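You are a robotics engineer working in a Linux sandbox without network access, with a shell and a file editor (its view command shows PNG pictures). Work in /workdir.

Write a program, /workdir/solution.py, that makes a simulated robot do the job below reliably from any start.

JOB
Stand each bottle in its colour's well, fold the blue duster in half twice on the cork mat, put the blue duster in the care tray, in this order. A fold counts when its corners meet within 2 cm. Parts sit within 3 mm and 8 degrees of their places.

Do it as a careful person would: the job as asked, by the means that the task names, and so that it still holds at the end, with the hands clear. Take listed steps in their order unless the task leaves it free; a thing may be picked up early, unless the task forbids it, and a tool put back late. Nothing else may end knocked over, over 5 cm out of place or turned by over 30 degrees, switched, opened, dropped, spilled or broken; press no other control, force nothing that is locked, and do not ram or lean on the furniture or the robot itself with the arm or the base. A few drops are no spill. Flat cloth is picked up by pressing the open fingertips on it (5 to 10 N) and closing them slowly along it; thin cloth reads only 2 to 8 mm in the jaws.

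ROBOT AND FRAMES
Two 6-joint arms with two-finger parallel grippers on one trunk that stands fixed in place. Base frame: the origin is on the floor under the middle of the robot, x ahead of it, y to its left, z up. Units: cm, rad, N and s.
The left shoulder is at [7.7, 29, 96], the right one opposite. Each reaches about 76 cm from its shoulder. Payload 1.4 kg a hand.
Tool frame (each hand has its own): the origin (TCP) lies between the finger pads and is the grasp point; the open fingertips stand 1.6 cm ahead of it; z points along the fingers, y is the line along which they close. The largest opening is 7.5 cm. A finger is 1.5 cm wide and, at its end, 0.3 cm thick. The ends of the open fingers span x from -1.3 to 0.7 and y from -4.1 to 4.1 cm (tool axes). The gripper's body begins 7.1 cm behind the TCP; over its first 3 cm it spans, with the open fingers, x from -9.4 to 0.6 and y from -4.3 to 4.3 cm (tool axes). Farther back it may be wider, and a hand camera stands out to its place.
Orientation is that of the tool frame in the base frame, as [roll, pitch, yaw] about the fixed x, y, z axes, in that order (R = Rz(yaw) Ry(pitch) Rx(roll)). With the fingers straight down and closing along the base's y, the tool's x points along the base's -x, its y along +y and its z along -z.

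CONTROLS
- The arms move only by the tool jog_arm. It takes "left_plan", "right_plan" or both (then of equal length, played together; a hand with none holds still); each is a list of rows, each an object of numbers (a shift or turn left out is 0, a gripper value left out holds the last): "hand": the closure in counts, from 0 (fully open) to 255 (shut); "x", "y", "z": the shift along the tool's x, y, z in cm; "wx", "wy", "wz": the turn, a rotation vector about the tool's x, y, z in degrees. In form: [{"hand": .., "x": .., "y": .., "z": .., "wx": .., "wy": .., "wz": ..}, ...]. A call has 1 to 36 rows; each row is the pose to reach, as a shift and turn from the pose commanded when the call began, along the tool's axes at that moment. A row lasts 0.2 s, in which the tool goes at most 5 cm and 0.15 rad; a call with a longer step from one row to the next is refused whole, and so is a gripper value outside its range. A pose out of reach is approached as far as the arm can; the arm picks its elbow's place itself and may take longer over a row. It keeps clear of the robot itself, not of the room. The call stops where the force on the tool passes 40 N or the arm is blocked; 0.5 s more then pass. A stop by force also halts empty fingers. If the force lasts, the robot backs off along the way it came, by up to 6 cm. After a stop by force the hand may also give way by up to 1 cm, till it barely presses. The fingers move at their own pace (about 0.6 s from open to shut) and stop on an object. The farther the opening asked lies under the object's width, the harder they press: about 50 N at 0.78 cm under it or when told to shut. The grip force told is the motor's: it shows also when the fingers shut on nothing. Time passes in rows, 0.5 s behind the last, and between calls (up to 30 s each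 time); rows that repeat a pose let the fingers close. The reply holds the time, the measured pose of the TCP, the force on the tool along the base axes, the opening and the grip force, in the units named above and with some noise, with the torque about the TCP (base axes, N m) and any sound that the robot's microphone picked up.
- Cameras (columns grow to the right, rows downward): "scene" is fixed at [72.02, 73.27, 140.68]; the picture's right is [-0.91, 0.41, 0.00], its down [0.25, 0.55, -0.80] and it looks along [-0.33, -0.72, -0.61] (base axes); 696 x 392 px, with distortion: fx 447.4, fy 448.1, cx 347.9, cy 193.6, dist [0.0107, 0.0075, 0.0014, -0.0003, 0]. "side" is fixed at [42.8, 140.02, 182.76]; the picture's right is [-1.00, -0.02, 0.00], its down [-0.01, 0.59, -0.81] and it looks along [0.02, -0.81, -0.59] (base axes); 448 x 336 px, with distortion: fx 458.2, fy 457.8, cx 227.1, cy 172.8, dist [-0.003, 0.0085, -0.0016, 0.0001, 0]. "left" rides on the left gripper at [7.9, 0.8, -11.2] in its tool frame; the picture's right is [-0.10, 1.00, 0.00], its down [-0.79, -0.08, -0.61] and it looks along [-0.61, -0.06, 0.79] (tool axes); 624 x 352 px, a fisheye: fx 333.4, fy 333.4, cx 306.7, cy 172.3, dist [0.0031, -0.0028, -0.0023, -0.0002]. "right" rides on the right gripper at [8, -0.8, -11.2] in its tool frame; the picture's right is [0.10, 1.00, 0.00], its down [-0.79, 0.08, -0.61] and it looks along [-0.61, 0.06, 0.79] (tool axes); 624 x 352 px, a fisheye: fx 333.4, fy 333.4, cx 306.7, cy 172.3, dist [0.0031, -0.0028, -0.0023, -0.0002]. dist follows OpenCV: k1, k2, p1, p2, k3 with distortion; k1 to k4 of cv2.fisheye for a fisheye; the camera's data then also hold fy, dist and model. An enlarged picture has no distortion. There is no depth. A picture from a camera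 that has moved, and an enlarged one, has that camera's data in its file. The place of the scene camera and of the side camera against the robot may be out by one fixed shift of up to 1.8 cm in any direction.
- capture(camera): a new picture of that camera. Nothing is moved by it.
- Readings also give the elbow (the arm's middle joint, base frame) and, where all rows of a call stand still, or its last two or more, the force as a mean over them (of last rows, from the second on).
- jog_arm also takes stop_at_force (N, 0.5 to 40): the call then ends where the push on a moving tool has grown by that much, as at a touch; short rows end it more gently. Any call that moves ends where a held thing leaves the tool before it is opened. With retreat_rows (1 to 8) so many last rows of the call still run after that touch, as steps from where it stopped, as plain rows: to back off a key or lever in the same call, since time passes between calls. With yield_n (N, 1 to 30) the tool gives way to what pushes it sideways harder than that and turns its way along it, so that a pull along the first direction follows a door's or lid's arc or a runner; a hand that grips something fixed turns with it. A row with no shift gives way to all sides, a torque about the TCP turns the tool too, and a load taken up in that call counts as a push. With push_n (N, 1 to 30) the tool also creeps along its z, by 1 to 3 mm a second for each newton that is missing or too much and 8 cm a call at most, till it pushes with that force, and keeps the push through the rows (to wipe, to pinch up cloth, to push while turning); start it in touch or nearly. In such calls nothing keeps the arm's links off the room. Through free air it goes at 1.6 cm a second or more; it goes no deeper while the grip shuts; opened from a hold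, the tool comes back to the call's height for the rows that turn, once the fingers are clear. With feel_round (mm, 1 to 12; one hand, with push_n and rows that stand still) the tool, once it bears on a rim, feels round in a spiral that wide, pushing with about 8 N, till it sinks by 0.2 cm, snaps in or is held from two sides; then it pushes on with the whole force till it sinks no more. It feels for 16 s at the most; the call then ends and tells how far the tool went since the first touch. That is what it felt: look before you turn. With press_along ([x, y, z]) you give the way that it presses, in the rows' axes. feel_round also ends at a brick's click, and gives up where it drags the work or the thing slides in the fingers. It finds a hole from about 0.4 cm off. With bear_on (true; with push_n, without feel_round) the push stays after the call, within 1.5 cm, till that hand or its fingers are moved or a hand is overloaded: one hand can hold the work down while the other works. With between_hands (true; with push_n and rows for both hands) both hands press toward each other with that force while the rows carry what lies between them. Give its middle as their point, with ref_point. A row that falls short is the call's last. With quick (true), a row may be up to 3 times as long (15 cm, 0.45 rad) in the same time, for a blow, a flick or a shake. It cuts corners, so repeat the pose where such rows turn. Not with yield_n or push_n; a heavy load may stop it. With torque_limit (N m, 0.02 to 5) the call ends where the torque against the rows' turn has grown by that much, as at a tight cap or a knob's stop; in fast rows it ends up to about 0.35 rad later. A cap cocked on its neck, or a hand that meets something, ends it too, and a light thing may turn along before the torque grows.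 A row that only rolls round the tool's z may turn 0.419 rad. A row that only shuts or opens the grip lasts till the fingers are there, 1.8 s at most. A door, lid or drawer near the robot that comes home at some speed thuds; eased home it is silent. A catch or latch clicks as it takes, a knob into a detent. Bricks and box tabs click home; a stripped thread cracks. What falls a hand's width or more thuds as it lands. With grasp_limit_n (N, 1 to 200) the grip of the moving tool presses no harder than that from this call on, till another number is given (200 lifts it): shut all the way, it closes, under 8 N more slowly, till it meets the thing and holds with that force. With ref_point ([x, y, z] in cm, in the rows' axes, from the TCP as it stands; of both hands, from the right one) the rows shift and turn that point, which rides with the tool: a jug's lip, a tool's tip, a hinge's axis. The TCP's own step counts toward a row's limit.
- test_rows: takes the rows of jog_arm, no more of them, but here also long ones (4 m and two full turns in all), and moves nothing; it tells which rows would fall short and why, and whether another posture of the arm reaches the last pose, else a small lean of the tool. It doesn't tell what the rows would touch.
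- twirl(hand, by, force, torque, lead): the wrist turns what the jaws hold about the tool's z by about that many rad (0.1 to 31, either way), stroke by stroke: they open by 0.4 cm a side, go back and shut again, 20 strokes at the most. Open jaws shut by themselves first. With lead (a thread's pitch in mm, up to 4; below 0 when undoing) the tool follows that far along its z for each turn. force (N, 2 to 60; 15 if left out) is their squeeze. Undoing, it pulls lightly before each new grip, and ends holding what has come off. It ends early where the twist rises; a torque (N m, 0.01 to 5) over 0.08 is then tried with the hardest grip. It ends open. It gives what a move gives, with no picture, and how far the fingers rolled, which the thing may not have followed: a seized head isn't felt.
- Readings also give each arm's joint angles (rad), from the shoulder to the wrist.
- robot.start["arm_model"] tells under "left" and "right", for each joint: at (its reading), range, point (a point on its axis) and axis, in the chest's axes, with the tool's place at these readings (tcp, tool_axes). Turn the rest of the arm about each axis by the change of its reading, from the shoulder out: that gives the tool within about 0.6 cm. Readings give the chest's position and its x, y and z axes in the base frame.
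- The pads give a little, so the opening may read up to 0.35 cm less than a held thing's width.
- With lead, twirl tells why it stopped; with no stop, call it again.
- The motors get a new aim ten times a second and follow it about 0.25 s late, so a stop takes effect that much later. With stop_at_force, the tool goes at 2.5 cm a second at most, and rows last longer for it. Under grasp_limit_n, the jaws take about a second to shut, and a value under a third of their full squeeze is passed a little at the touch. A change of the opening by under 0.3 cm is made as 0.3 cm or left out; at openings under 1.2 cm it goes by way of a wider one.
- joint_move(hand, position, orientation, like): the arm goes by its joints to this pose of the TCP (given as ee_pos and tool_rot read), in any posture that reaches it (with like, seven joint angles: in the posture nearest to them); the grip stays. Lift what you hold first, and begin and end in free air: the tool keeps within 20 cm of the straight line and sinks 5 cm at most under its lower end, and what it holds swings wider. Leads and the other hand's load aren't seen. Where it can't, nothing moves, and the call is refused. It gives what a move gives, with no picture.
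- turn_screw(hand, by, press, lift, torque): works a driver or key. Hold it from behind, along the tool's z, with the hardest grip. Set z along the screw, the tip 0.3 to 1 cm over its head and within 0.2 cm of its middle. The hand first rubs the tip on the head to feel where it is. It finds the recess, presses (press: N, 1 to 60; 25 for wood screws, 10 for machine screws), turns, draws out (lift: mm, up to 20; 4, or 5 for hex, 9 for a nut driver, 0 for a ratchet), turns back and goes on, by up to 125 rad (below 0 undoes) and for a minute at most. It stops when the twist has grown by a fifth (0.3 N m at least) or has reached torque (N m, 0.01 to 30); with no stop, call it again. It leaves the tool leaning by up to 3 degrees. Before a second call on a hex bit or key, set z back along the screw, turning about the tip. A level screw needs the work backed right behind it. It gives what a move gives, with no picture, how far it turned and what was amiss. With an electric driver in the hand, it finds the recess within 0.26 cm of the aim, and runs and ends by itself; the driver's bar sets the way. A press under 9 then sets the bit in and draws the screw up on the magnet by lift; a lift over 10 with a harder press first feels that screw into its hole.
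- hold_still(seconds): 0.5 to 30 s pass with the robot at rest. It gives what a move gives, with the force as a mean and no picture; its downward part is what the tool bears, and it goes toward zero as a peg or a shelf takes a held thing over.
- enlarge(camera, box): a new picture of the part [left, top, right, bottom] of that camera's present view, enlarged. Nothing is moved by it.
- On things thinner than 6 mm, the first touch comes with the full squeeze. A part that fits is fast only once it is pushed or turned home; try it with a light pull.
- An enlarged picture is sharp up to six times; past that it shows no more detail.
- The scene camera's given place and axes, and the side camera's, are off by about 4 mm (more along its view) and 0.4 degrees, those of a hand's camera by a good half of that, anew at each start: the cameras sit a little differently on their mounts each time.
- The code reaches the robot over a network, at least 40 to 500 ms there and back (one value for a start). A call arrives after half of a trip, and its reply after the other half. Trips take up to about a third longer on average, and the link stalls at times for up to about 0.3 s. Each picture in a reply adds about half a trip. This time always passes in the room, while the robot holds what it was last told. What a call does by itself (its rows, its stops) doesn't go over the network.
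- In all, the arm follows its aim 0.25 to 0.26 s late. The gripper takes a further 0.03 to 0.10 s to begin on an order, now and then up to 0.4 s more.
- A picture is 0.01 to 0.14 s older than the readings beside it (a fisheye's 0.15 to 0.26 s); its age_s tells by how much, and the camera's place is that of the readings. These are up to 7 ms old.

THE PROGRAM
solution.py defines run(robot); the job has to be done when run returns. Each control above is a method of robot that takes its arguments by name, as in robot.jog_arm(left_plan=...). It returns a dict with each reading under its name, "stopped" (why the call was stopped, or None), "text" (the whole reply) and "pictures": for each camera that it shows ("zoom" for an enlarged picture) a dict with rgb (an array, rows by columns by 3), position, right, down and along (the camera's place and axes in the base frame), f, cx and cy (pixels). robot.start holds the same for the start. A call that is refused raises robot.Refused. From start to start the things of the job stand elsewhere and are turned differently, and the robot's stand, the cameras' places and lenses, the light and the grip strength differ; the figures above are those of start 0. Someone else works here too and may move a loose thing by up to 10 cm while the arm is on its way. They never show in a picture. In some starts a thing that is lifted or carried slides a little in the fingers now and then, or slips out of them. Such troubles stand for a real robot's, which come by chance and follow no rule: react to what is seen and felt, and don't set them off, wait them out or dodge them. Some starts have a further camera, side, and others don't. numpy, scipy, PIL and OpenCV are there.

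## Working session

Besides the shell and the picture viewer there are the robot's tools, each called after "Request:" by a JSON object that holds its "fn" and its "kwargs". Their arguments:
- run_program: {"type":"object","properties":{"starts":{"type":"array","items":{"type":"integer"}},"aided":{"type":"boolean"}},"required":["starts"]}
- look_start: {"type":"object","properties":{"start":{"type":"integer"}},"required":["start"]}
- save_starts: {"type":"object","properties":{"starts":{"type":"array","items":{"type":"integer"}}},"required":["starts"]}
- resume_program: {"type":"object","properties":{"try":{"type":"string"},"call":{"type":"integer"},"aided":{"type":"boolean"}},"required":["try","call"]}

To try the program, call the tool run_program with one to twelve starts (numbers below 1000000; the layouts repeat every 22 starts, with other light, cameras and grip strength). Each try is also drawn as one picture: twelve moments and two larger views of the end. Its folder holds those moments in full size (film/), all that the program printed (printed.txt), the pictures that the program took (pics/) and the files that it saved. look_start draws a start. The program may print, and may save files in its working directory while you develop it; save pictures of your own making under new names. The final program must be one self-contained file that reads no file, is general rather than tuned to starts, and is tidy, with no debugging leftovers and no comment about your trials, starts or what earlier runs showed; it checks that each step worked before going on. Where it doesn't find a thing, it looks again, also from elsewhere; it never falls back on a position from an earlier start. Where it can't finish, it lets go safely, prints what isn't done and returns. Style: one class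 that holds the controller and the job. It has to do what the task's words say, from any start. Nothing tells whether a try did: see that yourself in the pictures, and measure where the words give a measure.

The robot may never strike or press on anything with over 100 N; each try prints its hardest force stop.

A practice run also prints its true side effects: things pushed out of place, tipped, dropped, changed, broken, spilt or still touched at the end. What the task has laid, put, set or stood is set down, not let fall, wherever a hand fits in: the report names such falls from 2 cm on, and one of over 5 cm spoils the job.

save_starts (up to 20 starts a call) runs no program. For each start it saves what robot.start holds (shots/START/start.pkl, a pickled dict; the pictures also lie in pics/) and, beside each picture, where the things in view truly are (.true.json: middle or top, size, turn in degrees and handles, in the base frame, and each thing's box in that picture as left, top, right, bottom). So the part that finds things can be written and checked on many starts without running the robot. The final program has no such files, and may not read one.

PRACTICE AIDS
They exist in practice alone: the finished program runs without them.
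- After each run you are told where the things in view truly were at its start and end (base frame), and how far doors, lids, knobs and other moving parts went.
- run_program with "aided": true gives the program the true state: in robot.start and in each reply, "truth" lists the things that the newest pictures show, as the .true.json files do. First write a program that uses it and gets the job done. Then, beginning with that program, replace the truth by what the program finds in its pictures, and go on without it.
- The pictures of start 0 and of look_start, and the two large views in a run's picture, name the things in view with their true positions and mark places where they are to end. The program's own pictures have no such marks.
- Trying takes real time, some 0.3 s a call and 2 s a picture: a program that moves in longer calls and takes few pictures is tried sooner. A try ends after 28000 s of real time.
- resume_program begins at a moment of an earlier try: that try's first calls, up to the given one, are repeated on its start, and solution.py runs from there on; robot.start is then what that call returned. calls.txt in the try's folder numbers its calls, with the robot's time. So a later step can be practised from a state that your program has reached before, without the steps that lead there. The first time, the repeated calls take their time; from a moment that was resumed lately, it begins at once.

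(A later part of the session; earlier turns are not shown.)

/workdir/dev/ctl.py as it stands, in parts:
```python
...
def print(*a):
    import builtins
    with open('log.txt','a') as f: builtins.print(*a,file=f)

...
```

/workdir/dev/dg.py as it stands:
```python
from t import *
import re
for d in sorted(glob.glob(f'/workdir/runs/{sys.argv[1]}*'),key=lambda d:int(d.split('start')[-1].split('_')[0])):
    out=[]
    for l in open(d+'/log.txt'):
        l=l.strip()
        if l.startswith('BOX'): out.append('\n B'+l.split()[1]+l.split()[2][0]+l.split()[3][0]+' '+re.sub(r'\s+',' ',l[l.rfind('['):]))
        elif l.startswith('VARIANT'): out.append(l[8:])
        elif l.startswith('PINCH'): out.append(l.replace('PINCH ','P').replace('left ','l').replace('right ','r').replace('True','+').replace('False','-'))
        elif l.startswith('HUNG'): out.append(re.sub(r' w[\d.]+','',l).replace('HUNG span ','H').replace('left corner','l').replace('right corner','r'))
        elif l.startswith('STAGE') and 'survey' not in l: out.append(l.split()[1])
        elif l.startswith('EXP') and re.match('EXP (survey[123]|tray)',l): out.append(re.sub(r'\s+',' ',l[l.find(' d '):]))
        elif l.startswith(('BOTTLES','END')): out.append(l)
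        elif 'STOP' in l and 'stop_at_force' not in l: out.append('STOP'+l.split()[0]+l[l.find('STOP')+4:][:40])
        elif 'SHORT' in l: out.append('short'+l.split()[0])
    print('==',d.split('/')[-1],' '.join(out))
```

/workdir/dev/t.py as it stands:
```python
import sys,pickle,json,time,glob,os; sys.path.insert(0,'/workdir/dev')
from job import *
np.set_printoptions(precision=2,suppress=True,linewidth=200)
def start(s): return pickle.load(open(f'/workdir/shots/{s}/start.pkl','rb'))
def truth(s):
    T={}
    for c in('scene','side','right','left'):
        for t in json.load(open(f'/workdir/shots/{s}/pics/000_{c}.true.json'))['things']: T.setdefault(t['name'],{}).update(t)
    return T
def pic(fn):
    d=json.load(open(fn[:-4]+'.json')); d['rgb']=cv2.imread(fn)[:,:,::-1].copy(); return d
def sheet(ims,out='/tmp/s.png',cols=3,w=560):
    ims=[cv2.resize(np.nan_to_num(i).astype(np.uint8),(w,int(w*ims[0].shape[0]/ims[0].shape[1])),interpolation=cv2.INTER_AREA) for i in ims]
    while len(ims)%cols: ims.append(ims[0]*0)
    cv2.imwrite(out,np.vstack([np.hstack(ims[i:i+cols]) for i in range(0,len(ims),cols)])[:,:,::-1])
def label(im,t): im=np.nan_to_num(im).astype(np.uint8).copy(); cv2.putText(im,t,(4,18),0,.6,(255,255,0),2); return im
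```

```bash
cd /workdir && cat src/30_ctl.py
```

```text
class CareKitJob:
    """The controller of both arms and the job that they do."""

    def __init__(self, robot):
        self.robot = robot
        self.state = robot.start
        chest = np.array(self.state["chest position"])
        self.arms = {h: arm_geometry(self.state["arm_model"][h], chest) for h in HANDS}
        self.errors = {h: np.zeros(len(ARM_SPREAD)) for h in HANDS}
        self.edges_seen = {h: [] for h in HANDS}
        self.fixed = [name for name in robot.start["pictures"] if name not in HANDS]
        self.errors.update({name: np.zeros(6) for name in self.fixed})
        self.gains = {name: np.ones(3, np.float32) for name in self.errors}
        self.views = {name: self.make_view(name, picture)
                      for name, picture in robot.start["pictures"].items()}
        self.mounts = {h: (self.views[h].given[0] - self.reading(h)[0]) @ self.reading(h)[1] for h in HANDS}
        self.mat = self.mat_yaw = self.bench = self.duster_place = None
        self.bottles, self.wells, self.seated, self.tray = {}, {}, set(), None
        self.dropped, self.lying, self.grip, self.holds_corner = set(), {}, None, False

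    # ------------------------------------------------------------ cameras and calibration

    def make_view(self, name, picture):
        axes = np.array([picture[key] for key in ("right", "down", "along")], float).T
        view = SimpleNamespace(
            name=name, rgb=picture["rgb"] * self.gains[name],
            given=(np.array(picture["position"], float), Rotation.from_matrix(axes).as_matrix()),
            focal=np.array([picture["f"], picture.get("fy", picture["f"])]),
            centre=np.array([picture["cx"], picture["cy"]]),
            dist=np.array(picture.get("dist", np.zeros(5)), float),
            fisheye=picture.get("model") == "fisheye",
            tool=self.reading(name) if name in HANDS else None)
        return self.locate(view)

    def camera_pose(self, view, error):
        position, axes = view.given
        if view.tool is None:
            return position + error[:3], turn(error[3:]) @ axes
        real = true_pose(self.arms[view.name], error, *view.tool)
        mount = view.tool[1].T
        return (real[0] + real[1] @ (mount @ (position - view.tool[0]) + error[15:18]),
                real[1] @ turn(error[18:]) @ mount @ axes)

    def locate(self, view):
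        view.position, view.axes = self.camera_pose(view, self.errors[view.name])
        return view

    def mat_corners(self):
        return at_height(rectangle(self.mat, self.mat_yaw, MAT_SIDE), self.mat[2])

    def find_mat(self):
        """Search the fixed cameras' pictures for a cork square, then fit it and them exactly."""
        step, chest = 0.6, np.array(self.state["chest position"])
        grid = plane_grid(chest + [50, 0, 0], 66, step)
        cells = plane_grid(np.zeros(2), 0.62 * MAT_SIDE, step)
        best = -np.inf
        for z in chest[2] - np.arange(10, 36, 1.5):
            warm = sum(np.nan_to_num(np.clip(sample(
                warmth(self.views[name].rgb), project(self.views[name], at_height(grid, z))),
                0.02, 0.2) - 0.11) for name in self.fixed).astype(np.float32)
            for yaw in np.radians(np.arange(-12, 13, 3)):
                depth = MAT_SIDE / 2 - abs(cells @ turn(UP * yaw)[:2, :2]).max(-1)
                template = np.sign(depth) * (abs(depth) < 2.5)
                score = cv2.filter2D(warm, -1, template.astype(np.float32))
                if score.max() > best:
                    best = score.max()
                    self.mat = at_height(grid.reshape(-1, 2)[score.argmax()], z)
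                    self.mat_yaw = yaw
        for reach in (14, 6, 3):
            self.fit_mat(reach)
        self.bench, self.duster_place = self.mat[2] - MAT_THICKNESS, self.mat[:2]

    def balance(self, view):
        """Set a camera's colour gains so that the bench round the mat comes out mid grey."""
        corners = rectangle(self.mat, self.mat_yaw, MAT_SIDE + 4)
        band = np.linspace(corners, np.roll(corners, 1, 0), 40)
        values = np.nan_to_num(sample(view.rgb, project(view, at_height(band, self.bench))))
        values = values[(abs(warmth(values)) < 0.13) & (values.sum(-1) > 150)]
        if len(values) > 10:
            gain = (125 / np.median(values, 0)).astype(np.float32)
            self.gains[view.name] *= gain
            view.rgb *= gain

    def look(self, name):
        """A new picture. One from a hand is taken once the arm has stopped swinging, and also
        refines that arm's calibration."""
        for _ in range(5):
            time.sleep(STEADYING_TIME * (name in HANDS))
            view = self.make_view(name, self.robot.capture(camera=name)["pictures"][name])
            if name not in HANDS:
                break
            if norm(view.tool[0] + view.tool[1] @ self.mounts[name] - view.given[0]) < 0.15:
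                self.calibrate(view)
                break
            self.state = self.robot.hold_still(seconds=0.7)
        self.views[name] = view
        return view

    def look_closer(self, name, points):
        """An enlarged picture that holds these points, as far as the camera sees them."""
        size = self.views[name].rgb.shape[1::-1]
        pixels = project(self.views[name], points).reshape(-1, 2)
        low, high = np.clip([pixels.min(0), pixels.max(0)], 0, size)
        if (high - low).min() < 12:
            return self.look(name)
        reply = self.robot.enlarge(camera=name, box=[int(edge) for edge in (*low, *high)])
        return self.make_view(name, reply["pictures"]["zoom"])

    def fit_mat(self, reach):
        middle, yaw = self.mat, self.mat_yaw
        seen = {name: mat_edge_rays(self.views[name], self.mat_corners(), reach)
                for name in self.fixed}
        seen = {name: edges for name, edges in seen.items() if edges}
        if not seen:
            raise Unfinished("the cork mat was not found")

        def misfit(x):
            parts = [x[4:] / np.tile(CAMERA_SPREAD, len(seen))]
            for error, (name, (rays, ends)) in zip(x[4:].reshape(-1, 6), seen.items()):
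                moved = (ends - middle) @ turn(UP * x[3]).T + middle + x[:3]
                miss = edge_misfit(*self.camera_pose(self.views[name], error), rays, moved)
                parts.append(np.arcsinh(miss / 0.5))
            return np.concatenate(parts)

        start = np.concatenate([np.zeros(4)] + [self.errors[name] for name in seen])
        x = least_squares(misfit, start, x_scale="jac").x
        self.mat, self.mat_yaw = middle + x[:3], yaw + x[3]
        for error, name in zip(x[4:].reshape(-1, 6), seen):
            self.errors[name] = error
            self.locate(self.views[name])

    def calibrate(self, view):
        """Refine an arm's errors by the mat's edges in one more picture of its camera."""
        hand, seen = view.name, self.edges_seen[view.name]

        def misfit(x, pictures):
            error = x * ARM_SPREAD
            return np.concatenate([x] + [
                np.arcsinh(edge_misfit(*self.camera_pose(v, error), *edges)) * 3 / len(edges[0]) ** 0.5
                for v, edges in pictures])

        seen[:] = seen[:4] + seen[4:][-6:]
        for reach in (36, 12, 4) if not seen else (16, 5) if len(seen) < 4 else (6,):
            edges = mat_edge_rays(view, self.mat_corners(), reach)
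            if edges is None:
                return
            fit = least_squares(misfit, self.errors[hand] / ARM_SPREAD,
                                args=(seen + [(view, edges)],), max_nfev=12)
            self.errors[hand] = fit.x * ARM_SPREAD
            self.locate(view)
        seen.append((view, edges))

    # ------------------------------------------------------------ moving

    def reading(self, hand):
        return (np.array(self.state[hand + "_ee_pos"], float),
                Rotation.from_euler("xyz", self.state[hand + "_tool_rot"]).as_matrix())

    def pose(self, hand):
        return true_pose(self.arms[hand], self.errors[hand], *self.reading(hand))

    def opening(self, hand):
        return self.state[hand + "_gripper_width"]

    def jog(self, plans, **options):
        self.state = self.robot.jog_arm(**{h + "_plan": rows for h, rows in plans.items()}, **options)
        return self.state["stopped"] or ("out of reach" if "out of reach" in self.state["text"] else None)

    def move(self, paths, speed=4.0, opening=None, **options):
        """Lead hands in step along straight lines through world poses, `speed` cm a row; they
        start and stop at half of that, to swing less.

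        Returns why the robot stopped early, or None."""
        begin = {hand: self.reading(hand) for hand in paths}
        track = {hand: [begin[hand]] for hand in paths}
        stops = list(zip(*paths.values()))
        for goals in stops:
            legs = {}
            for hand, goal in zip(paths, goals):
                position, axes = read_pose(self.arms[hand], self.errors[hand], *goal)
                start = track[hand][-1]
                legs[hand] = start, position - start[0], turn_vector(start[1].T @ axes)
            count = int(max(max(norm(shift) / speed, norm(spin) / 0.14)
                            for _, shift, spin in legs.values())) + 1
            parts = np.unique([*range(1, count + 1), *[0.5] * (goals is stops[0]),
                               *[count - 0.5] * (goals is stops[-1])]) / count
            for hand, (start, shift, spin) in legs.items():
                track[hand] += [(start[0] + shift * part, start[1] @ turn(spin * part)) for part in parts]
        for first in range(0, len(track[hand]) - 1, 36):
            plans = {}
            for hand, poses in track.items():
                origin, axes = poses[first]
                plans[hand] = [make_row(axes.T @ (p - origin), turn_vector(axes.T @ r), opening)
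                               for p, r in poses[first + 1:first + 37]]
            if stopped := self.jog(plans, **options):
                return stopped
        return None

    def shift(self, hand, by, **options):
        position, axes = self.pose(hand)
        return self.move({hand: [(position + by, axes)]}, **options)

    def settle(self, goals, within=0.12):
        """Work off what the soft joints leave of the way to these poses."""
        for _ in range(4):
            off = {hand: [goal] for hand, goal in goals.items()
                   if norm(self.pose(hand)[0] - goal[0]) > within}
            if not off or self.move(off):
                return

    def set_fingers(self, hands, opening, **options):
        return self.jog({hand: [make_row(opening=opening)] for hand in hands}, **options)

    def margins(self, hand, pose):
        """How far a world pose stays from the arm's limits and its camera from the robot's body."""
        arm, error = self.arms[hand], self.errors[hand]
        real = true_pose(arm, error, *pose)
        position, axes = 2 * pose[0] - real[0], pose[1] @ real[1].T @ pose[1]
        camera = position + axes @ HAND_BALLS[-1, :3] - arm.base
        shelf = max(camera[0] - SHELF_CORNER[0], camera[2] - SHELF_CORNER[1])
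        column = max(norm(camera[:2]) - COLUMN_CORNER[0], camera[2] - COLUMN_CORNER[1])
        return np.append(inverse(arm, position, axes)[1], [shelf / 8, column / 8])

    def margin(self, hand, pose):
        return self.margins(hand, pose).min()

    def outward(self, hand, point):
        return bearing(point[:2] - self.arms[hand].base[:2])

    def reachable(self, hand, position, tilt=0.3, roll=0.0, heading=None):
        """The pose at this place whose lean is nearest to `tilt` and well within reach."""
        heading = self.outward(hand, position) if heading is None else heading
        poses = [(np.asarray(position, float), tool_axes(heading, lean, roll))
                 for lean in sorted(np.arange(0, 1.7, 0.06), key=lambda lean: abs(lean - tilt))]
        return max(poses, key=lambda pose: min(self.margin(hand, pose), 0.14))

    def body(self, hand, pose, opening):
        """Centres and radii of balls that hold the fingers, the hand and the forearm."""
        finger = FINGER_BALLS + [0, opening / 2, 0, 0]
        balls = np.r_[finger, finger * [1, -1, 1, 1], HAND_BALLS]
        arm = self.arms[hand]
        points = forward(arm, inverse(arm, *pose)[0])[2]
        return (np.r_[pose[0] + balls[:, :3] @ pose[1].T, np.linspace(points[3], points[2], 5)],
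                np.r_[balls[:, 3], [4.5] * 5])

    def ground(self, place):
        """The point under a place on the tray's floor, the mat or the bench."""
        if abs((place[:2] - self.mat[:2]) @ turn(UP * self.mat_yaw)[:2, :2]).max() < MAT_SIDE / 2:
            return at_height(place, self.mat[2])
        local = abs((place[:2] - self.tray.middle) @ turn(UP * self.tray.yaw)[:2, :2])
        return at_height(place, self.bench + TRAY_FLOOR * (local < TRAY_SIZE / 2).all())

    def past_rim(self, places):
        """How far places are inside the tray's bed (above 0) or outside the tray (below 0)."""
        axes = turn(UP * self.tray.yaw)[:2, :2]
        inside = BED_SIDE / 2 - abs((places[..., :2] - self.tray.bed) @ axes).max(-1)
        outside = abs((places[..., :2] - self.tray.middle) @ axes) - TRAY_SIZE / 2
        return np.maximum(inside, 0) - norm(np.maximum(outside, 0))

    def clearance(self, centres, radii, ignore=None):
        """Least gap between balls and the bench, the tray and the bottles."""
        gaps = [centres[:, 2] - self.bench]
        if self.tray is not None:
            past = self.past_rim(centres)
            gaps += [np.hypot(past, np.maximum(gaps[0] - TRAY_HEIGHT, 0)), gaps[0] - TRAY_FLOOR * (past > 0)]
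        for colour, foot in self.bottles.items():
            if colour != ignore:
                aside, above = norm(centres[:, :2] - foot[:2]), centres[:, 2] - foot[2]
                for radius, top in ((BOTTLE_RADIUS, CAP_SPAN[0]), (CAP_RADIUS, CAP_SPAN[1])):
                    gaps.append(norm(np.maximum(np.c_[aside - radius, above - top], 0)))
        return (np.min(gaps, 0) - radii).min()

    def gaps(self, poses):
        """Gaps between the arms at these poses; a hand without one stays where it is."""
        return gaps_between(*(arm_corners(self.arms[hand], *(poses.get(hand) or self.pose(hand)))
                              for hand in HANDS))

    def stances_for(self, places, wishes, start=None, level=()):
        """Stances near to those wished that put hands' fingertips at each of these sets of points,
        within reach and clear of each other and the room, and what they lack of that.

        A hand without a point stays where it is. A `level` one has both fingertips equally high."""
        hands = list(places[0])
        still = {hand: self.pose(hand) for hand in HANDS if hand not in hands}

        def misfit(x):
            stances, soft, hard = dict(zip(hands, x.reshape(-1, 3))), [], []
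            for hand, stance in stances.items():
                soft += [*(stance - wishes[hand]) * [1, 1, 1 + (hand in level)],
                         20 * (hand in level) * stance_axes(stance)[2, 1]]
            for tips in places:
                poses = {hand: self.tip_pose(tips[hand], stances[hand]) for hand in hands}
                for hand, (position, axes) in poses.items():
                    hard += [*(25 * (SPARE_MARGINS - self.margins(hand, (position, axes)))),
                             1.2 - self.clearance(position + HAND_BALLS[:, :3] @ axes.T, HAND_BALLS[:, 3])]
                hard += list(HANDS_APART - self.gaps(poses | still))
            return np.r_[soft, np.maximum(hard, 0)]

        def descend(x):
            fit = least_squares(lambda change: misfit(x + change), 0 * x, x_scale=0.3, ftol=1e-3, max_nfev=30)
            return fit.cost, x + fit.x, fit.fun

        guesses = [[start[hand]] if start else
                   [wishes[hand] + np.r_[lean * direction(self.outward(hand, tip)), 0] for lean in (0, 0.7)]
                   for hand, tip in places[0].items()]
        _, best, misfits = min((descend(np.concatenate(guess)) for guess in itertools.product(*guesses)),
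                               key=lambda fit: fit[0])
        return dict(zip(hands, best.reshape(-1, 3))), misfits[4 * len(hands):].max()

    @staticmethod
    def tip_pose(tip, stance):
        axes = stance_axes(stance)
        return tip - axes @ FINGERTIP, axes

    def tip(self, hand):
        position, axes = self.pose(hand)
        return position + axes @ FINGERTIP

    def stance(self, hand):
        position, axes = self.pose(hand)
        stance, outward = stance_of(axes), self.outward(hand, position)
        return np.r_[stance[:2], outward + wrap(stance[2] - outward)]

    def lead(self, ways, wishes=None, speed=3.5, **options):
        """Lead fingertips in step along straight lines through points, while the hands turn
        evenly into the stances wished."""
        if not ways:
            return None
        first = {hand: self.stance(hand) for hand in ways}
        wishes = wishes or {hand: upright(stance[2]) for hand, stance in first.items()}
        points = np.array([[self.tip(hand), *way] for hand, way in ways.items()])
        turns = max(norm(wishes[hand] - first[hand]) for hand in ways)
        lengths = norm(np.diff(points, axis=1)).max(0) + 0.01
        counts = (lengths * max(1 / 7, turns / lengths.sum() / 0.5)).astype(int) + 1
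        steps = np.concatenate([np.linspace(points[:, k], points[:, k + 1], count + 1)[1:]
                                for k, count in enumerate(counts)])
        stances, paths = first, {hand: [] for hand in ways}
        for k, step in enumerate(steps):
            left = 1 - (k + 1) / len(steps)
            tips = dict(zip(ways, step))
            stances = self.stances_for([tips], {h: wishes[h] + left * (first[h] - wishes[h]) for h in ways},
                                       stances)[0]
            for hand in ways:
                paths[hand].append(self.tip_pose(tips[hand], stances[hand]))
        return self.move(paths, speed=speed, **options)

    def joint_path(self, hand, goal, paces):
        """Poses along a turn of all joints, arched upward as far as the way needs. With `paces`
        under 1 the arm swings and the wrist rolls early, over 1 late."""
        def room(pose):
            return min(self.clearance(*self.body(hand, pose, 5)), 3 + 8 * self.margins(hand, pose)[-2:].min())

        arm, start = self.arms[hand], self.pose(hand)
        first, last = inverse(arm, *start)[0], inverse(arm, *goal)[0]
        parts = np.linspace(0, 1, 13)[1:-1]
        enough, paths = min(3.0, room(start), room(goal)) - 0.3, []
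        for lift in (0, 0.12, 0.25, 0.4, 0.55):
            joints = first + parts[:, None] ** np.r_[paces[0], [1] * 4, paces[1]] * (last - first)
            joints[:, 1] -= lift * np.sin(np.pi * parts) ** 0.5
            path = [forward(arm, angles)[:2] for angles in joints]
            paths.append((min(map(room, path)), path))
            if paths[-1][0] > enough:
                break
        return max(paths, key=lambda option: option[0])[1] + [goal]

    def travel(self, goals, opening=None):
        """Move hands through free air to these poses, past each other."""
        options = []
        for paces in itertools.product((1, 3, 0.4), (1, 0.3, 3)):
            paths = {hand: self.joint_path(hand, goal, paces) for hand, goal in goals.items()}
            gaps = [self.gaps(dict(zip(paths, poses))).min() for poses in zip(*paths.values())]
            options.append((min(gaps), paces, paths))
            if min(gaps) > min(HANDS_APART, gaps[0], gaps[-1]) - 0.3:
                break
        _, paces, paths = max(options, key=lambda option: option[0])
        length = max(norm(self.pose(h)[0] - goal[0]) + 30 * norm(turn_vector(self.pose(h)[1].T @ goal[1]))
                     for h, goal in goals.items())
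        every = 2 if length > 60 or paces != (1, 1) else 3 if length > 20 else 6
        return self.move({hand: path[every - 1::every] for hand, path in paths.items()},
                         speed=4.8, opening=opening)

    def lookout(self, hand, heading, out=22.0, height=23.0):
        """A pose near the shoulder from which the hand's camera overlooks the bench."""
        place = self.arms[hand].base[:2] + out * direction(heading)
        return self.reachable(hand, at_height(place, self.bench + height), 0.0)

    def get_bearings(self):
        """Find the mat and calibrate the cameras and the arms by it."""
        self.find_mat()
        for hand in HANDS:
            self.calibrate(self.views[hand])
        for view in self.views.values():
            self.balance(view)
        toward = {hand: self.outward(hand, self.mat) for hand in HANDS}
        for left, right in (((toward["left"] - 0.2, 33, 17), (toward["right"] - 0.25, 36, 21)),
                            ((toward["left"] + 0.3, 22, 23), (toward["right"] - 0.5, 22, 23))):
            self.travel({"left": self.lookout("left", *left), "right": self.lookout("right", *right)})
            for hand in HANDS:
                self.look(hand)

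    def note(self, *values):
        pass
```

```bash
cd /workdir && grep -n -A22 "CHECKPOINT 117" runs/089_start142/log.txt | cut -c1-170; ls runs/089_start142/pics | tr '\n' ' ' | cut -c1-900; cat dev/callpics.py | head -30
```

```text
187:CHECKPOINT 117 
188-  #118 t214.8 jog_arm n=14  l [49.93, 25.64, 85.66] F[-1.7, 0.0, -0.1] w3.97
189-stances {right: [ 1. 31. 89.]} 0.03 90.00
190-  #119 t218.5 jog_arm n=14  r [35.52, 13.43, 83.51] F[-1.2, -1.4, 0.0] w3.6
191-  #120 capture right
192-seen right [0. 1.] 0.37 0.65 0.00
193-  #121 t221.3 jog_arm n=5  r [35.33, 15.45, 78.55] F[-1.4, -0.8, -0.1] w3.6
194-  #122 t222.5 jog_arm n=2  r [35.06, 14.98, 77.39] F[-1.5, -1.3, 0.3] w3.6
195-tip off right [-0.14  0.07  0.92] [0.01 0.55 1.56]
196-  #123 t226.1 jog_arm n=14 {'push_n': 6, 'grasp_limit_n': 200} r [36.26, 15.68, 77.17] F[-1.9, -0.8, 6.2] w0.29
197-  #124 t227.0 jog_arm n=1  r [36.27, 15.69, 77.19] F[-2.4, -1.7, 5.7] w0.29
198-pressed right [-0.6   1.8   0.63]
199-  #125 t228.9 jog_arm n=3  r [36.72, 15.25, 77.77] F[0.1, 0.8, -0.2] w0.17
200-lifted 0.17 [-0.17  1.35  1.22]
201-PINCH True right w0.17
202-stances {right: [11. 34. 93.], left: [ -0.  -4. -90.]} 0.01 -90.00
203-  #126 t231.3 jog_arm n=2  r [36.55, 15.05, 78.13] F[0.2, 1.4, -1.0] w0.17
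204-  #127 t233.4 jog_arm n=6  l [51.9, 12.62, 83.34] F[-1.3, 1.0, 0.3] w3.97
205-  #128 capture left
206-seen left [-0.8  0. ] 1.09 1.45 0.06
207-PINCH False left w3.97
208-  #129 enlarge scene
209-STAGE thin 129 [ 8.8 -4.4  7. ] [-5.5 -3.5  1.4]
000_left.json 000_left.png 000_right.json 000_right.png 000_scene.json 000_scene.png 000_side.json 000_side.png 002_left.json 002_left.png 003_right.json 003_right.png 006_left.json 006_left.png 007_right.json 007_right.png 008_scene.json 008_scene.png 009_side.json 009_side.png 011_zoom.json 011_zoom.png 012_zoom.json 012_zoom.png 013_left.json 013_left.png 015_zoom.json 015_zoom.png 017_right.json 017_right.png 020_right.json 020_right.png 029_left.json 029_left.png 048_zoom.json 048_zoom.png 049_zoom.json 049_zoom.png 050_right.json 050_right.png 051_zoom.json 051_zoom.png 054_right.json 054_right.png 056_right.json 056_right.png 058_right.json 058_right.png 061_right.json 061_right.png 063_right.json 063_right.png 082_zoom.json 082_zoom.png 083_zoom.json 083_zoom.png 084_left.json 084_left.png 085_zoom.json 085_zoom.png 089_left.json 089_left.png 102_zoom.json 102_zoom.png 106_zoom.j
from t import *
import re
def call_pics(run):
    d=glob.glob(f'/workdir/runs/{run}')[0]
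    calls=pickle.load(open(d+'/calls.pkl','rb'))
    fs=[f for f in sorted(glob.glob(d+'/pics/*.png'),key=lambda f:int(os.path.basename(f).split('_')[0])) if not os.path.basename(f).startswith('000')]
    ns=[i for i,c in enumerate(calls) if c[0] in('capture','enlarge')]
    log=open(d+'/log.txt').read(); first=int(re.search(r'#(\d+)',log).group(1))-1
    return {n+first:f for n,f in zip(ns,fs[len(fs)-len(ns):])},log
def before(run,tag):
    m,log=call_pics(run); out=[]; last=None
    for l in log.split('\n'):
        k=re.match(r'\s+#(\d+) (capture|enlarge)',l)
        if k: last=int(k.group(1))
        elif l.startswith(tag) and last in m: out.append((last,m[last],l))
    return out
def fit(im,w,h):
    s=min(w/im.shape[1],h/im.shape[0]); im=cv2.resize(im,None,fx=s,fy=s,interpolation=cv2.INTER_AREA); o=np.zeros((h,w,3),np.uint8); o[:im.shape[0],:im.shape[1]]=im; return o
if __name__=='__main__':
    cols=int(sys.argv[3]); w=1600//cols; h=int(w*float(sys.argv[4]) if len(sys.argv)>4 else w)
    sheet([label(fit(np.clip(pic(f)['rgb']*1.3,0,255).astype(np.uint8),w,h),f"s{r.split('start')[1]} {n}") for r in sys.argv[1].split(',') for n,f,l in before(r,sys.argv[2])],cols=cols,w=w)
```

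```bash
cd /workdir/dev && python3 callpics.py 089_start142,089_start133 "seen left" 4 .57 && python3 -c "
from PIL import Image; print(Image.open('/tmp/s.png').size)"
```

```text
(1600, 2043)
```

View /tmp/s.png

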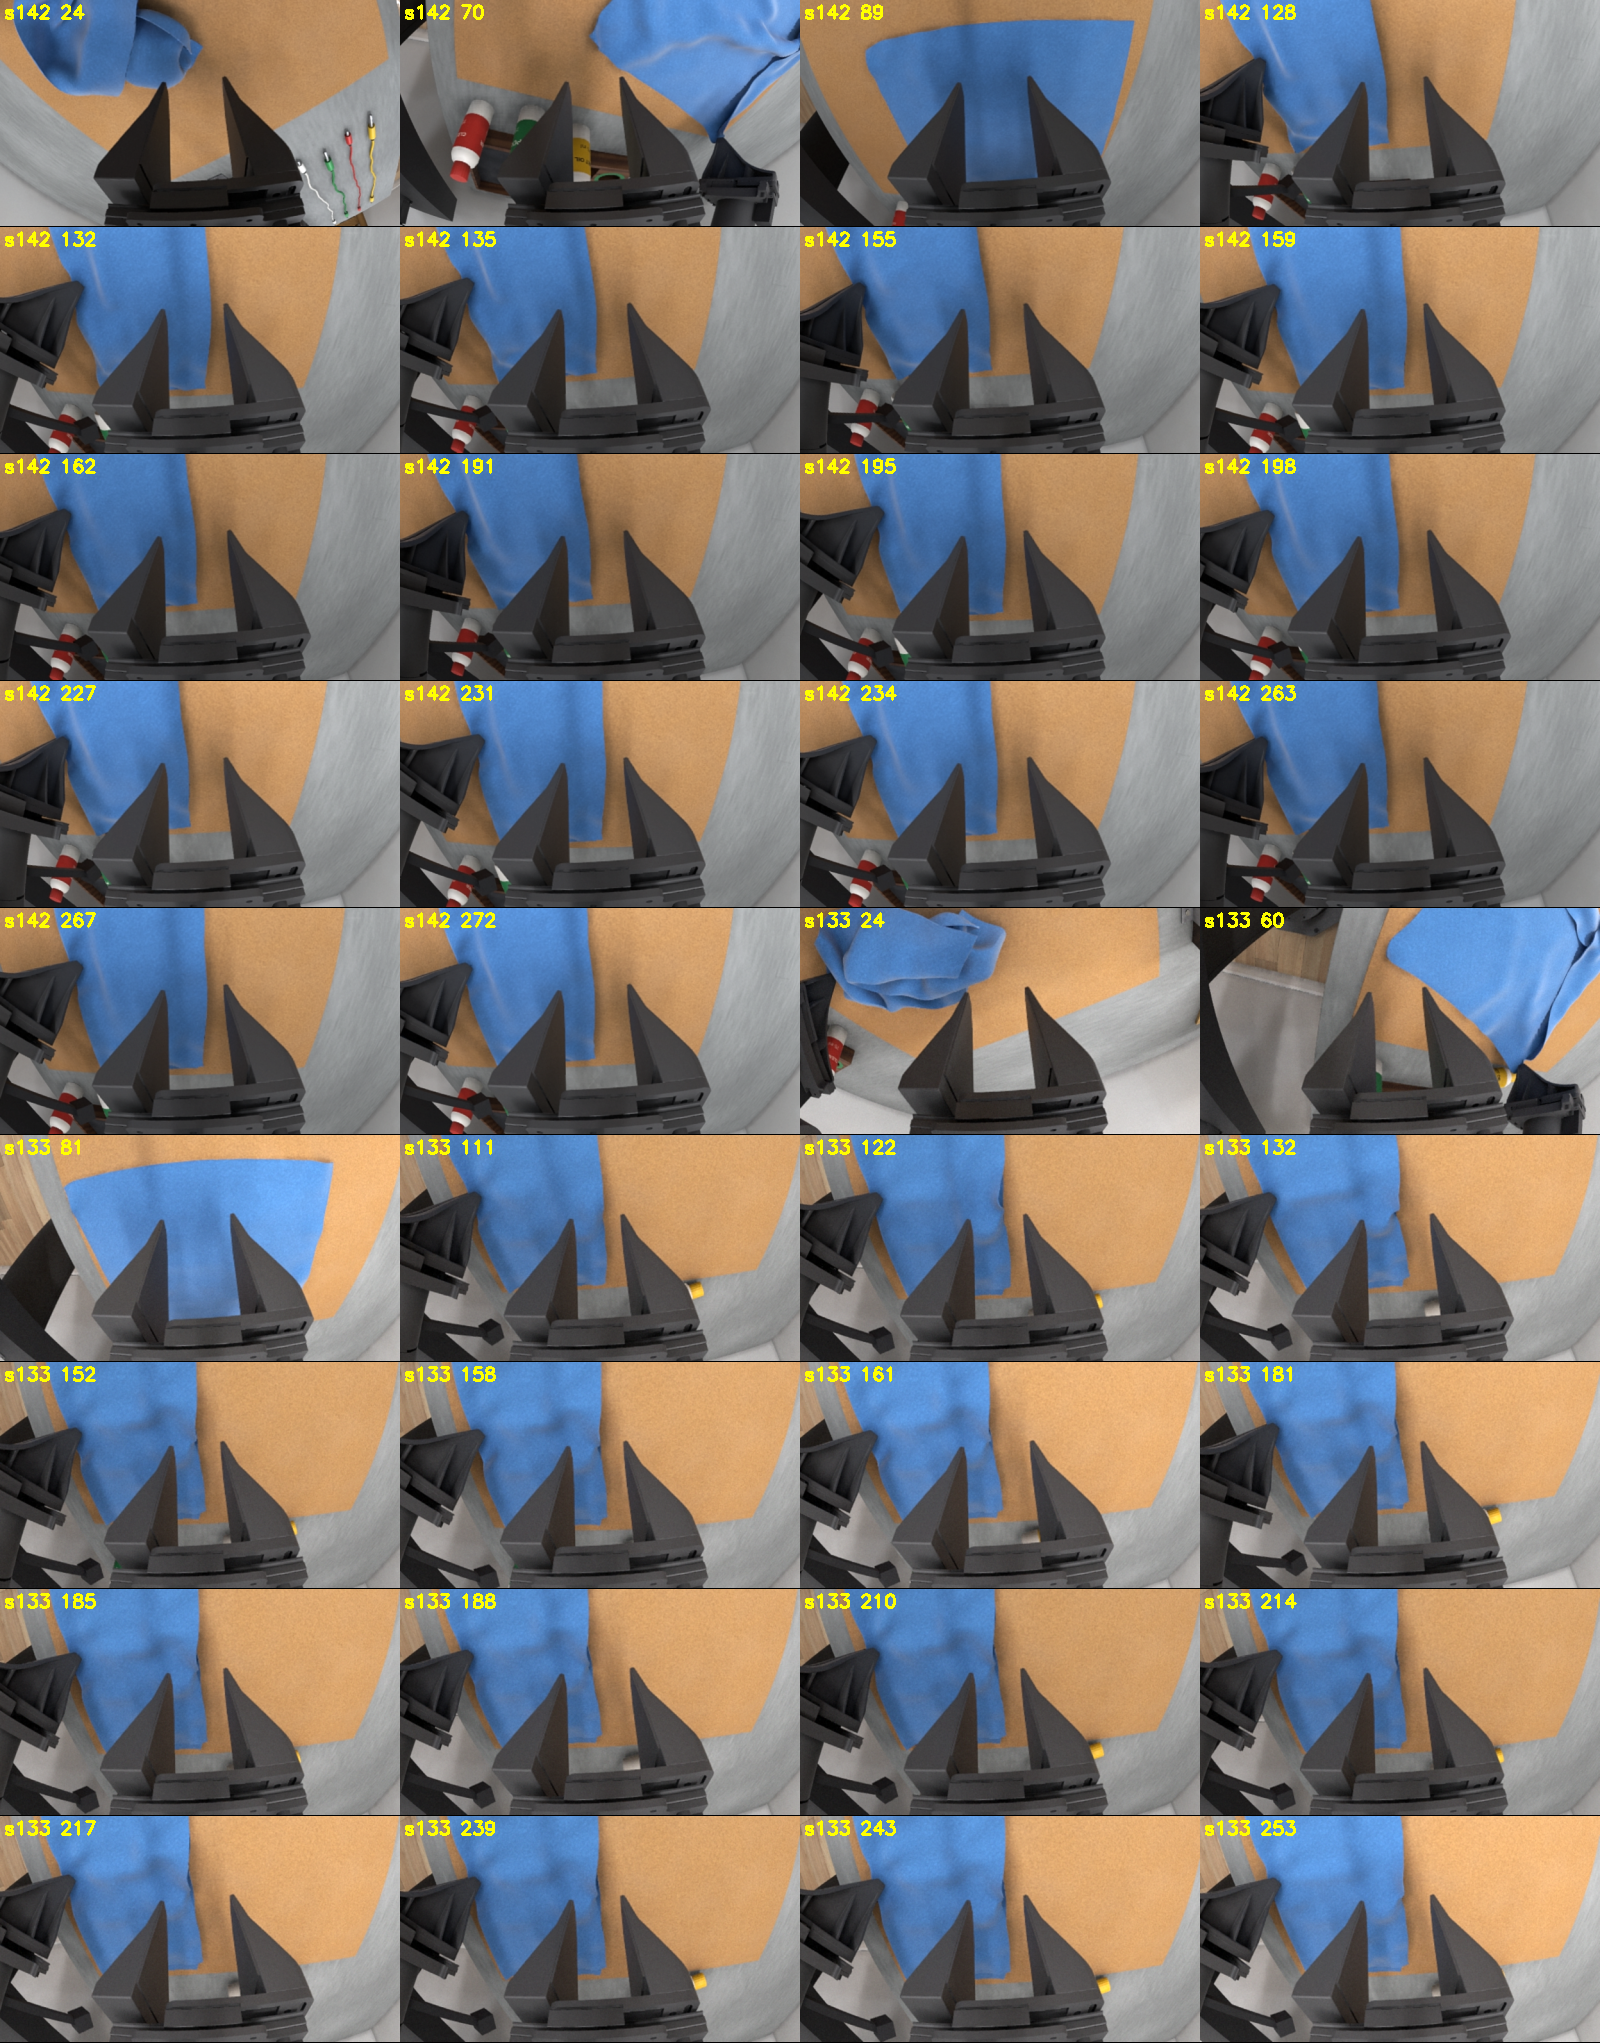

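```bash
cd /workdir && sed -n '/def press/,/def ease_up/p' bak/src_088/50_duster.py; sed -n '/def fold_strip/,/def stow/p' bak/src_088/60_fold.py;  sed -n '/def ridge/,/def spot_at/p' bak/src_088/20_outline.py; cd dev; python3 dg.py 088 | grep -E "==|B1|B2" | cut -c1-200
```

```text
    def press(self, hand, spot):
        """Bear on the duster and shut the fingers; in a scoop, the outer one does the sliding
        and is kept lower by the thickness of the layers.

        The wrist is turned against the give that the push causes in it."""
        (position, axes), tip, arm = self.pose(hand), self.tip(hand), self.arms[hand]
        wrist = forward(arm, inverse(arm, position, axes)[0])[2][3]
        hinge = at_height(across(direction(self.outward(hand, wrist))), 0)
        spin = -WRIST_GIVE * spot.push * (np.cross(tip - wrist, UP) @ hinge) * hinge
        swing, down = np.cross(spin, position - wrist), (self.mat[2] - 0.8 - tip[2]) * UP
        closing = at_height(unit(axes[:2, 1]) * np.sign(axes[:2, 1] @ spot.inward), 0)

        def row(sunk, braced, opening):
            tilt = turn(np.cross(closing, UP) * np.arcsin(spot.step / max(opening, 2.2)) * min(2 * sunk, 1))
            still = tip + closing * spot.slide * spot.width / 2 + max(spot.step, 0) * UP
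            moved = still - tilt @ (tip - position + closing * spot.slide * opening / 2) - position
            return make_row((moved + down * sunk + swing * braced) @ axes,
                            turn_vector(turn(spin * braced) @ tilt) @ axes, opening)

        rows = [row(sunk, braced, spot.width)
                for sunk, braced in ((0.25, 0), (0.5, 0), (0.75, 0.1), (1, 0.5), *[(1, 1)] * 4)]
        rows += [row(1, 1, opening)
                 for opening in np.linspace(spot.width, spot.end, int(abs(spot.width - spot.end) / 0.55) + 1)[1:]]
        self.jog({hand: rows}, push_n=spot.push, press_along=(-UP @ axes).tolist(), grasp_limit_n=200)
        if not spot.end:
            self.set_fingers([hand], 0)
        return swing, spin

    def ease_up(self, braces, height):
    def fold_strip(self, duster, box):
        """Turn the halved duster's left half over onto its right half, as a page is turned.
        Tells whether it came to that."""
        v, length = self.v, DUSTER_SIDE - 0.2
        if not self.take_end(duster, box):
            return False
        drawn = max(min(12, self.mat[1] + MAT_SIDE / 2 - HALF_SIDE - 4) - box.at(0.5, 0)[1], 3)
        self.sweep({"left": self.tip("left")[:2]}, box.left, [(drawn, 1.6)], {"left": self.stance("left")})
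        self.duster_place = duster.middle + drawn * box.left
        box = box_of(self.survey_duster("left"))
        self.stage("drawn2", at=self.duster_place, size=34)
        held = self.tip("left")[:2]
        radius = (held - box.at(0.5, 0)) @ box.left - length / 2
        self.note("PAGE", box.at(0.5, 0) - self.mat[:2], np.degrees(bearing(box.ahead)), box.size, radius, (held - box.at(0.5, 0)) @ box.ahead)
        lane, facing = {"left": held - radius * box.left}, bearing(box.ahead)
        self.sweep(lane, box.left, [(0.8 * radius, 0.45 * radius), (0.4 * radius, 0.8 * radius), (0, 0.88 * radius)],
                   {"left": np.r_[0.25 * box.left, facing]})
        self.stage("top2", at=box.at(0.5, 0.25), size=28)
        wishes = {"left": np.r_[v["end_lean"] * box.left, facing]}
        self.sweep(lane, -box.left, [(0.4 * radius, 0.75 * radius), (0.78 * radius, 0.45 * radius),
                                     (radius + v["beyond"], v["end_height"])], wishes)
        self.stage("down2", at=box.at(0.5, 0.25), size=22)
        held = self.holds_duster("left")
        self.release({"left": -3.5 * box.left}, 3.0)
        self.duster_place = box.at(0.5, 0) + HALF_SIDE / 2 * box.left
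        return held

    def turn_over(self, duster, box):
        """Lift the folded duster by its last crease and lay it down with that toward the tray.
        Tells whether it came to that."""
        spot = scoop(box.at(self.v["part2"], 1), -box.left, self.v["bite3"], 3.6, bearing(box.ahead), step=0.3)
        if not self.try_pinch({"left": spot}, duster, 1.5):
            return False
        self.stage("pinched_turn", at=duster.middle, size=22)
        if self.v["turn"] == "flip":
            place = self.work_place() + [HALF_SIDE / 2 + 1, 6]
            self.sweep({"left": spot.anchor}, -box.left, [(1, 6), (4, 12), (7, 17)], {"left": upright(0)}, 3)
            self.sweep({"left": place}, across(AHEAD), [(15, 17)], {"left": upright(0)}, 3)
            self.stage("hung_turn", at=place + [0, 15], size=34)
            self.sweep({"left": place}, across(AHEAD), [(13.5, 14), (8.5, 8), (3.5, 4), (0, 2.8)], {"left": np.array([0, 0.3, 0])}, 3)
            way = -across(AHEAD)
        else:
            pivot = spot.anchor - 9 * box.left
            self.lead({"left": [self.on_mat(pivot + 9.5 * direction(bearing(box.left) - angle), 7) for angle in (0, 0.6, 1.2, 1.8, 2.4)]},
                      {"left": upright(-2.2)}, 2.5)
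            way = direction(-1.9)
            self.stage("hung_turn", at=pivot, size=34)
            place = self.tip("left")[:2] + 9 * way
            self.sweep({"left": place}, way, [(-4, 4.5), (0, 2.8)], {"left": upright(-2.2)})
        held = self.holds_duster("left")
        self.release({"left": 1.5 * way}, 3.0)
        self.duster_place = place - 6 * way
        return held

    def stow(self, duster, box):
def ridge(place, along, width=4.5, facing=None, sight=17):
    """A pinch inside the outline: both fingers slide, and push up a ridge between them."""
    return SimpleNamespace(anchor=place, inward=across(along), width=width, end=0.0, facing=facing,
                           slide=0.0, step=0.0, push=PINCH_FORCE, sight=sight)


def spot_at_tip(duster, tip, bite):
== 088_start110 {} 
 B1N1 [14.2 29.6] 1.01  d [ 0.1 1.1 28.5 28.6 29.6 29.7] 3D [ 1.6 29.7] P+ rw0.18 lifted2 under2 Pend 0.25 taken2 drawn2 top2 down2 short#297 short#299 short#300 
 B2NN [15.15 13.43] 0.97  d [0.3 1. 4.5 4.8 5.5 5.8] 3D [1.1 5.9] P+ lw0.32 pinched_turn hung_turn 
 B2N2 [14.3 14.11] 0.98  d [1.5 1.7 1.9 2.5 3. 4. ] 3D [1.7 4.1] P+ rw0.36 pinched3 in3 
== 088_start111 {lift: 5.50, lift_lean: 0.00, turn: drag} STOP#22 stopped in row 5 (right hand): the held STOP#177 stopped in row 4 (right hand): the held BOTTLES a bottle could not be stood in its we
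== 088_start112 {lift: 3.00, lift_lean: 0.30} 
 B1N1 [15.73 29.66] 0.98  d [ 2.1 5.5 26.8 28.6 29.1 31.1] 3D [ 5.5 31.1] P+ rw0.19 lifted2 under2 Pend 0.23 taken2 drawn2 top2 down2 short#265 short#267 short#268 
 B2N2 [15.09 14.89] 0.99  d [1. 1.2 1.6 1.7 2.4 2.9] 3D [1.4 3. ] P- lw0.0 
 B2N2 [14.94 15.28] 0.99  d [0.7 1.7 1.8 2.2 2.2 3. ] 3D [1.8 3.1] P+ lw0.19 pinched_turn hung_turn 
 B2NN [12.24 14.81] 0.84  d [1.6 3.1 5.8 6. 8.3 8.9] 3D [3.3 9. ] P+ rw0.19 pinched3 in3 
== 088_start113 {turn: drag} 
 B1N1 [14. 29.4] 1.01  d [ 0.7 1.3 28.1 28.2 28.8 28.9] 3D [ 1.3 28.9] P+ rw0.18 lifted2 under2 Pend 0.24 taken2 STOP#308 stopped in row 6 (left hand): the arm w drawn2 top2 down2 short#319 short#321 
 B2N2 [15.46 14.9 ] 0.98  d [ 0.9 4. 4.8 9.8 9.9 10.4] 3D [ 4. 10.7] P+ lw0.3 pinched_turn hung_turn 
 B2NN [16.38 16.82] 0.95  d [0.8 3.7 4.3 8.3 8.8 9. ] 3D [3.7 9.2] P- rw3.6 
 B2NN [16.45 16.89] 0.95  d [0.8 3.7 4.3 8.3 8.8 9. ] 3D [3.7 9.2] P- rw0.0 
 B2NN [16.32 16.45] 0.96  d [0.7 3.8 4.3 8.3 8.8 9. ] 3D [3.8 9.1] P- rw3.6 
 B2NN [16.17 16.44] 0.97  d [0.7 3.8 4.3 8.3 8.8 9. ] 3D [3.8 9.1] P- rw3.6 
 B2NN [16.25 16.44] 0.97  d [0.7 3.8 4.3 8.3 8.8 9. ] 3D [3.8 9.1] P- rw3.6 
 B2NN [16.3 16.43] 0.96  d [0.7 3.8 4.3 8.3 8.8 9. ] 3D [3.8 9.1] P- rw3.6 
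 B2NN [16.25 16.38] 0.97  d [0.7 3.8 4.3 8.3 8.8 9. ] 3D [3.8 9.1] P- rw3.6
== 088_start114 {lift: 5.50, lift_lean: 0.00} 
== 088_start115 {lift: 3.00, lift_lean: 0.30, turn: drag} 
== 088_start116 {} 
 B1N1 [14.28 29.69] 1.01  d [ 0.4 0.9 28.7 28.9 29.6 29.8] 3D [ 1.3 29.8] P+ rw0.18 lifted2 under2 Pend 0.18 taken2 STOP#242 stopped in row 7 (left hand): the arm w drawn2 top2 short#250 down2 short#2
 B2NN [16.39 20.67] 0.86  d [ 1.1 2.2 2.3 18.2 19.3 19.4] 3D [ 2.3 19.4] P+ lw0.23 H0.0 l3 d17.0
== 088_start117 {lift: 5.50, lift_lean: 0.00, turn: drag} 
== 088_start118 {lift: 3.00, lift_lean: 0.30} 
 B1N1 [14.87 30.64] 0.99  d [ 1.6 3.1 27. 28.5 29.2 30.8] 3D [ 3.2 30.8] STOP#279 stopped in row 3 (right hand): the held P- rw0.0 
 B1N1 [15. 30.4] 0.98  d [ 1.5 3. 27. 28.4 29.1 30.6] 3D [ 3.1 30.6] P- rw0.0 
 B1N1 [14.93 29.96] 0.97  d [ 1. 3. 26.7 27.7 28.9 29.9] 3D [ 3.2 29.9] P- rw0.0 
 B1N1 [14.92 29.85] 0.96  d [ 1. 3. 26.8 27.8 29. 30. ] 3D [ 3.2 30. ] P- rw0.0 
 B1NN [15.02 29.92] 0.95  d [ 1. 3. 26.8 27.8 29. 30. ] 3D [ 3.2 30. ] P+ rw0.18 P+ lw0.16 H28.0 l2 d12.1 r0 d12.0
== 088_start119 {turn: drag} 
 B1N1 [15.02 29.49] 1.00  d [ 1.5 1.9 27.7 28.2 28.9 29.3] 3D [ 2. 29.3] P+ rw0.18 lifted2 under2 Pend 0.26 taken2 drawn2 top2 short#246 down2 short#249 
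 B2N2 [15.5 14.89] 0.99  d [0.5 1.5 1.7 1.9 2.1 2.4] 3D [1.5 2.4] P+ lw0.23 pinched_turn hung_turn 
 B2NN [16.19 15.25] 0.98  d [0.7 1.9 2.2 3. 3.3 4.7] 3D [1.9 4.7] P+ rw0.18 pinched3 in3 
== 088_start120 {lift: 5.50, lift_lean: 0.00} 
== 088_start131 {lift: 3.00, lift_lean: 0.30, turn: drag} 
 B1N1 [14.4 29.6] 1.01  d [ 0.5 0.6 29. 29.1 29.4 29.5] 3D [ 0.7 29.5] P+ rw0.19 lifted2 under2 Pend 0.00 taken2 
 B1NN [14.99 28.05] 0.97  d [ 0.3 1.7 25. 25.1 26.7 26.8] 3D [ 1.7 26.8] P+ rw0.25 P+ lw0.21 H26.6 l3 d11.9 r2 d11.2
```

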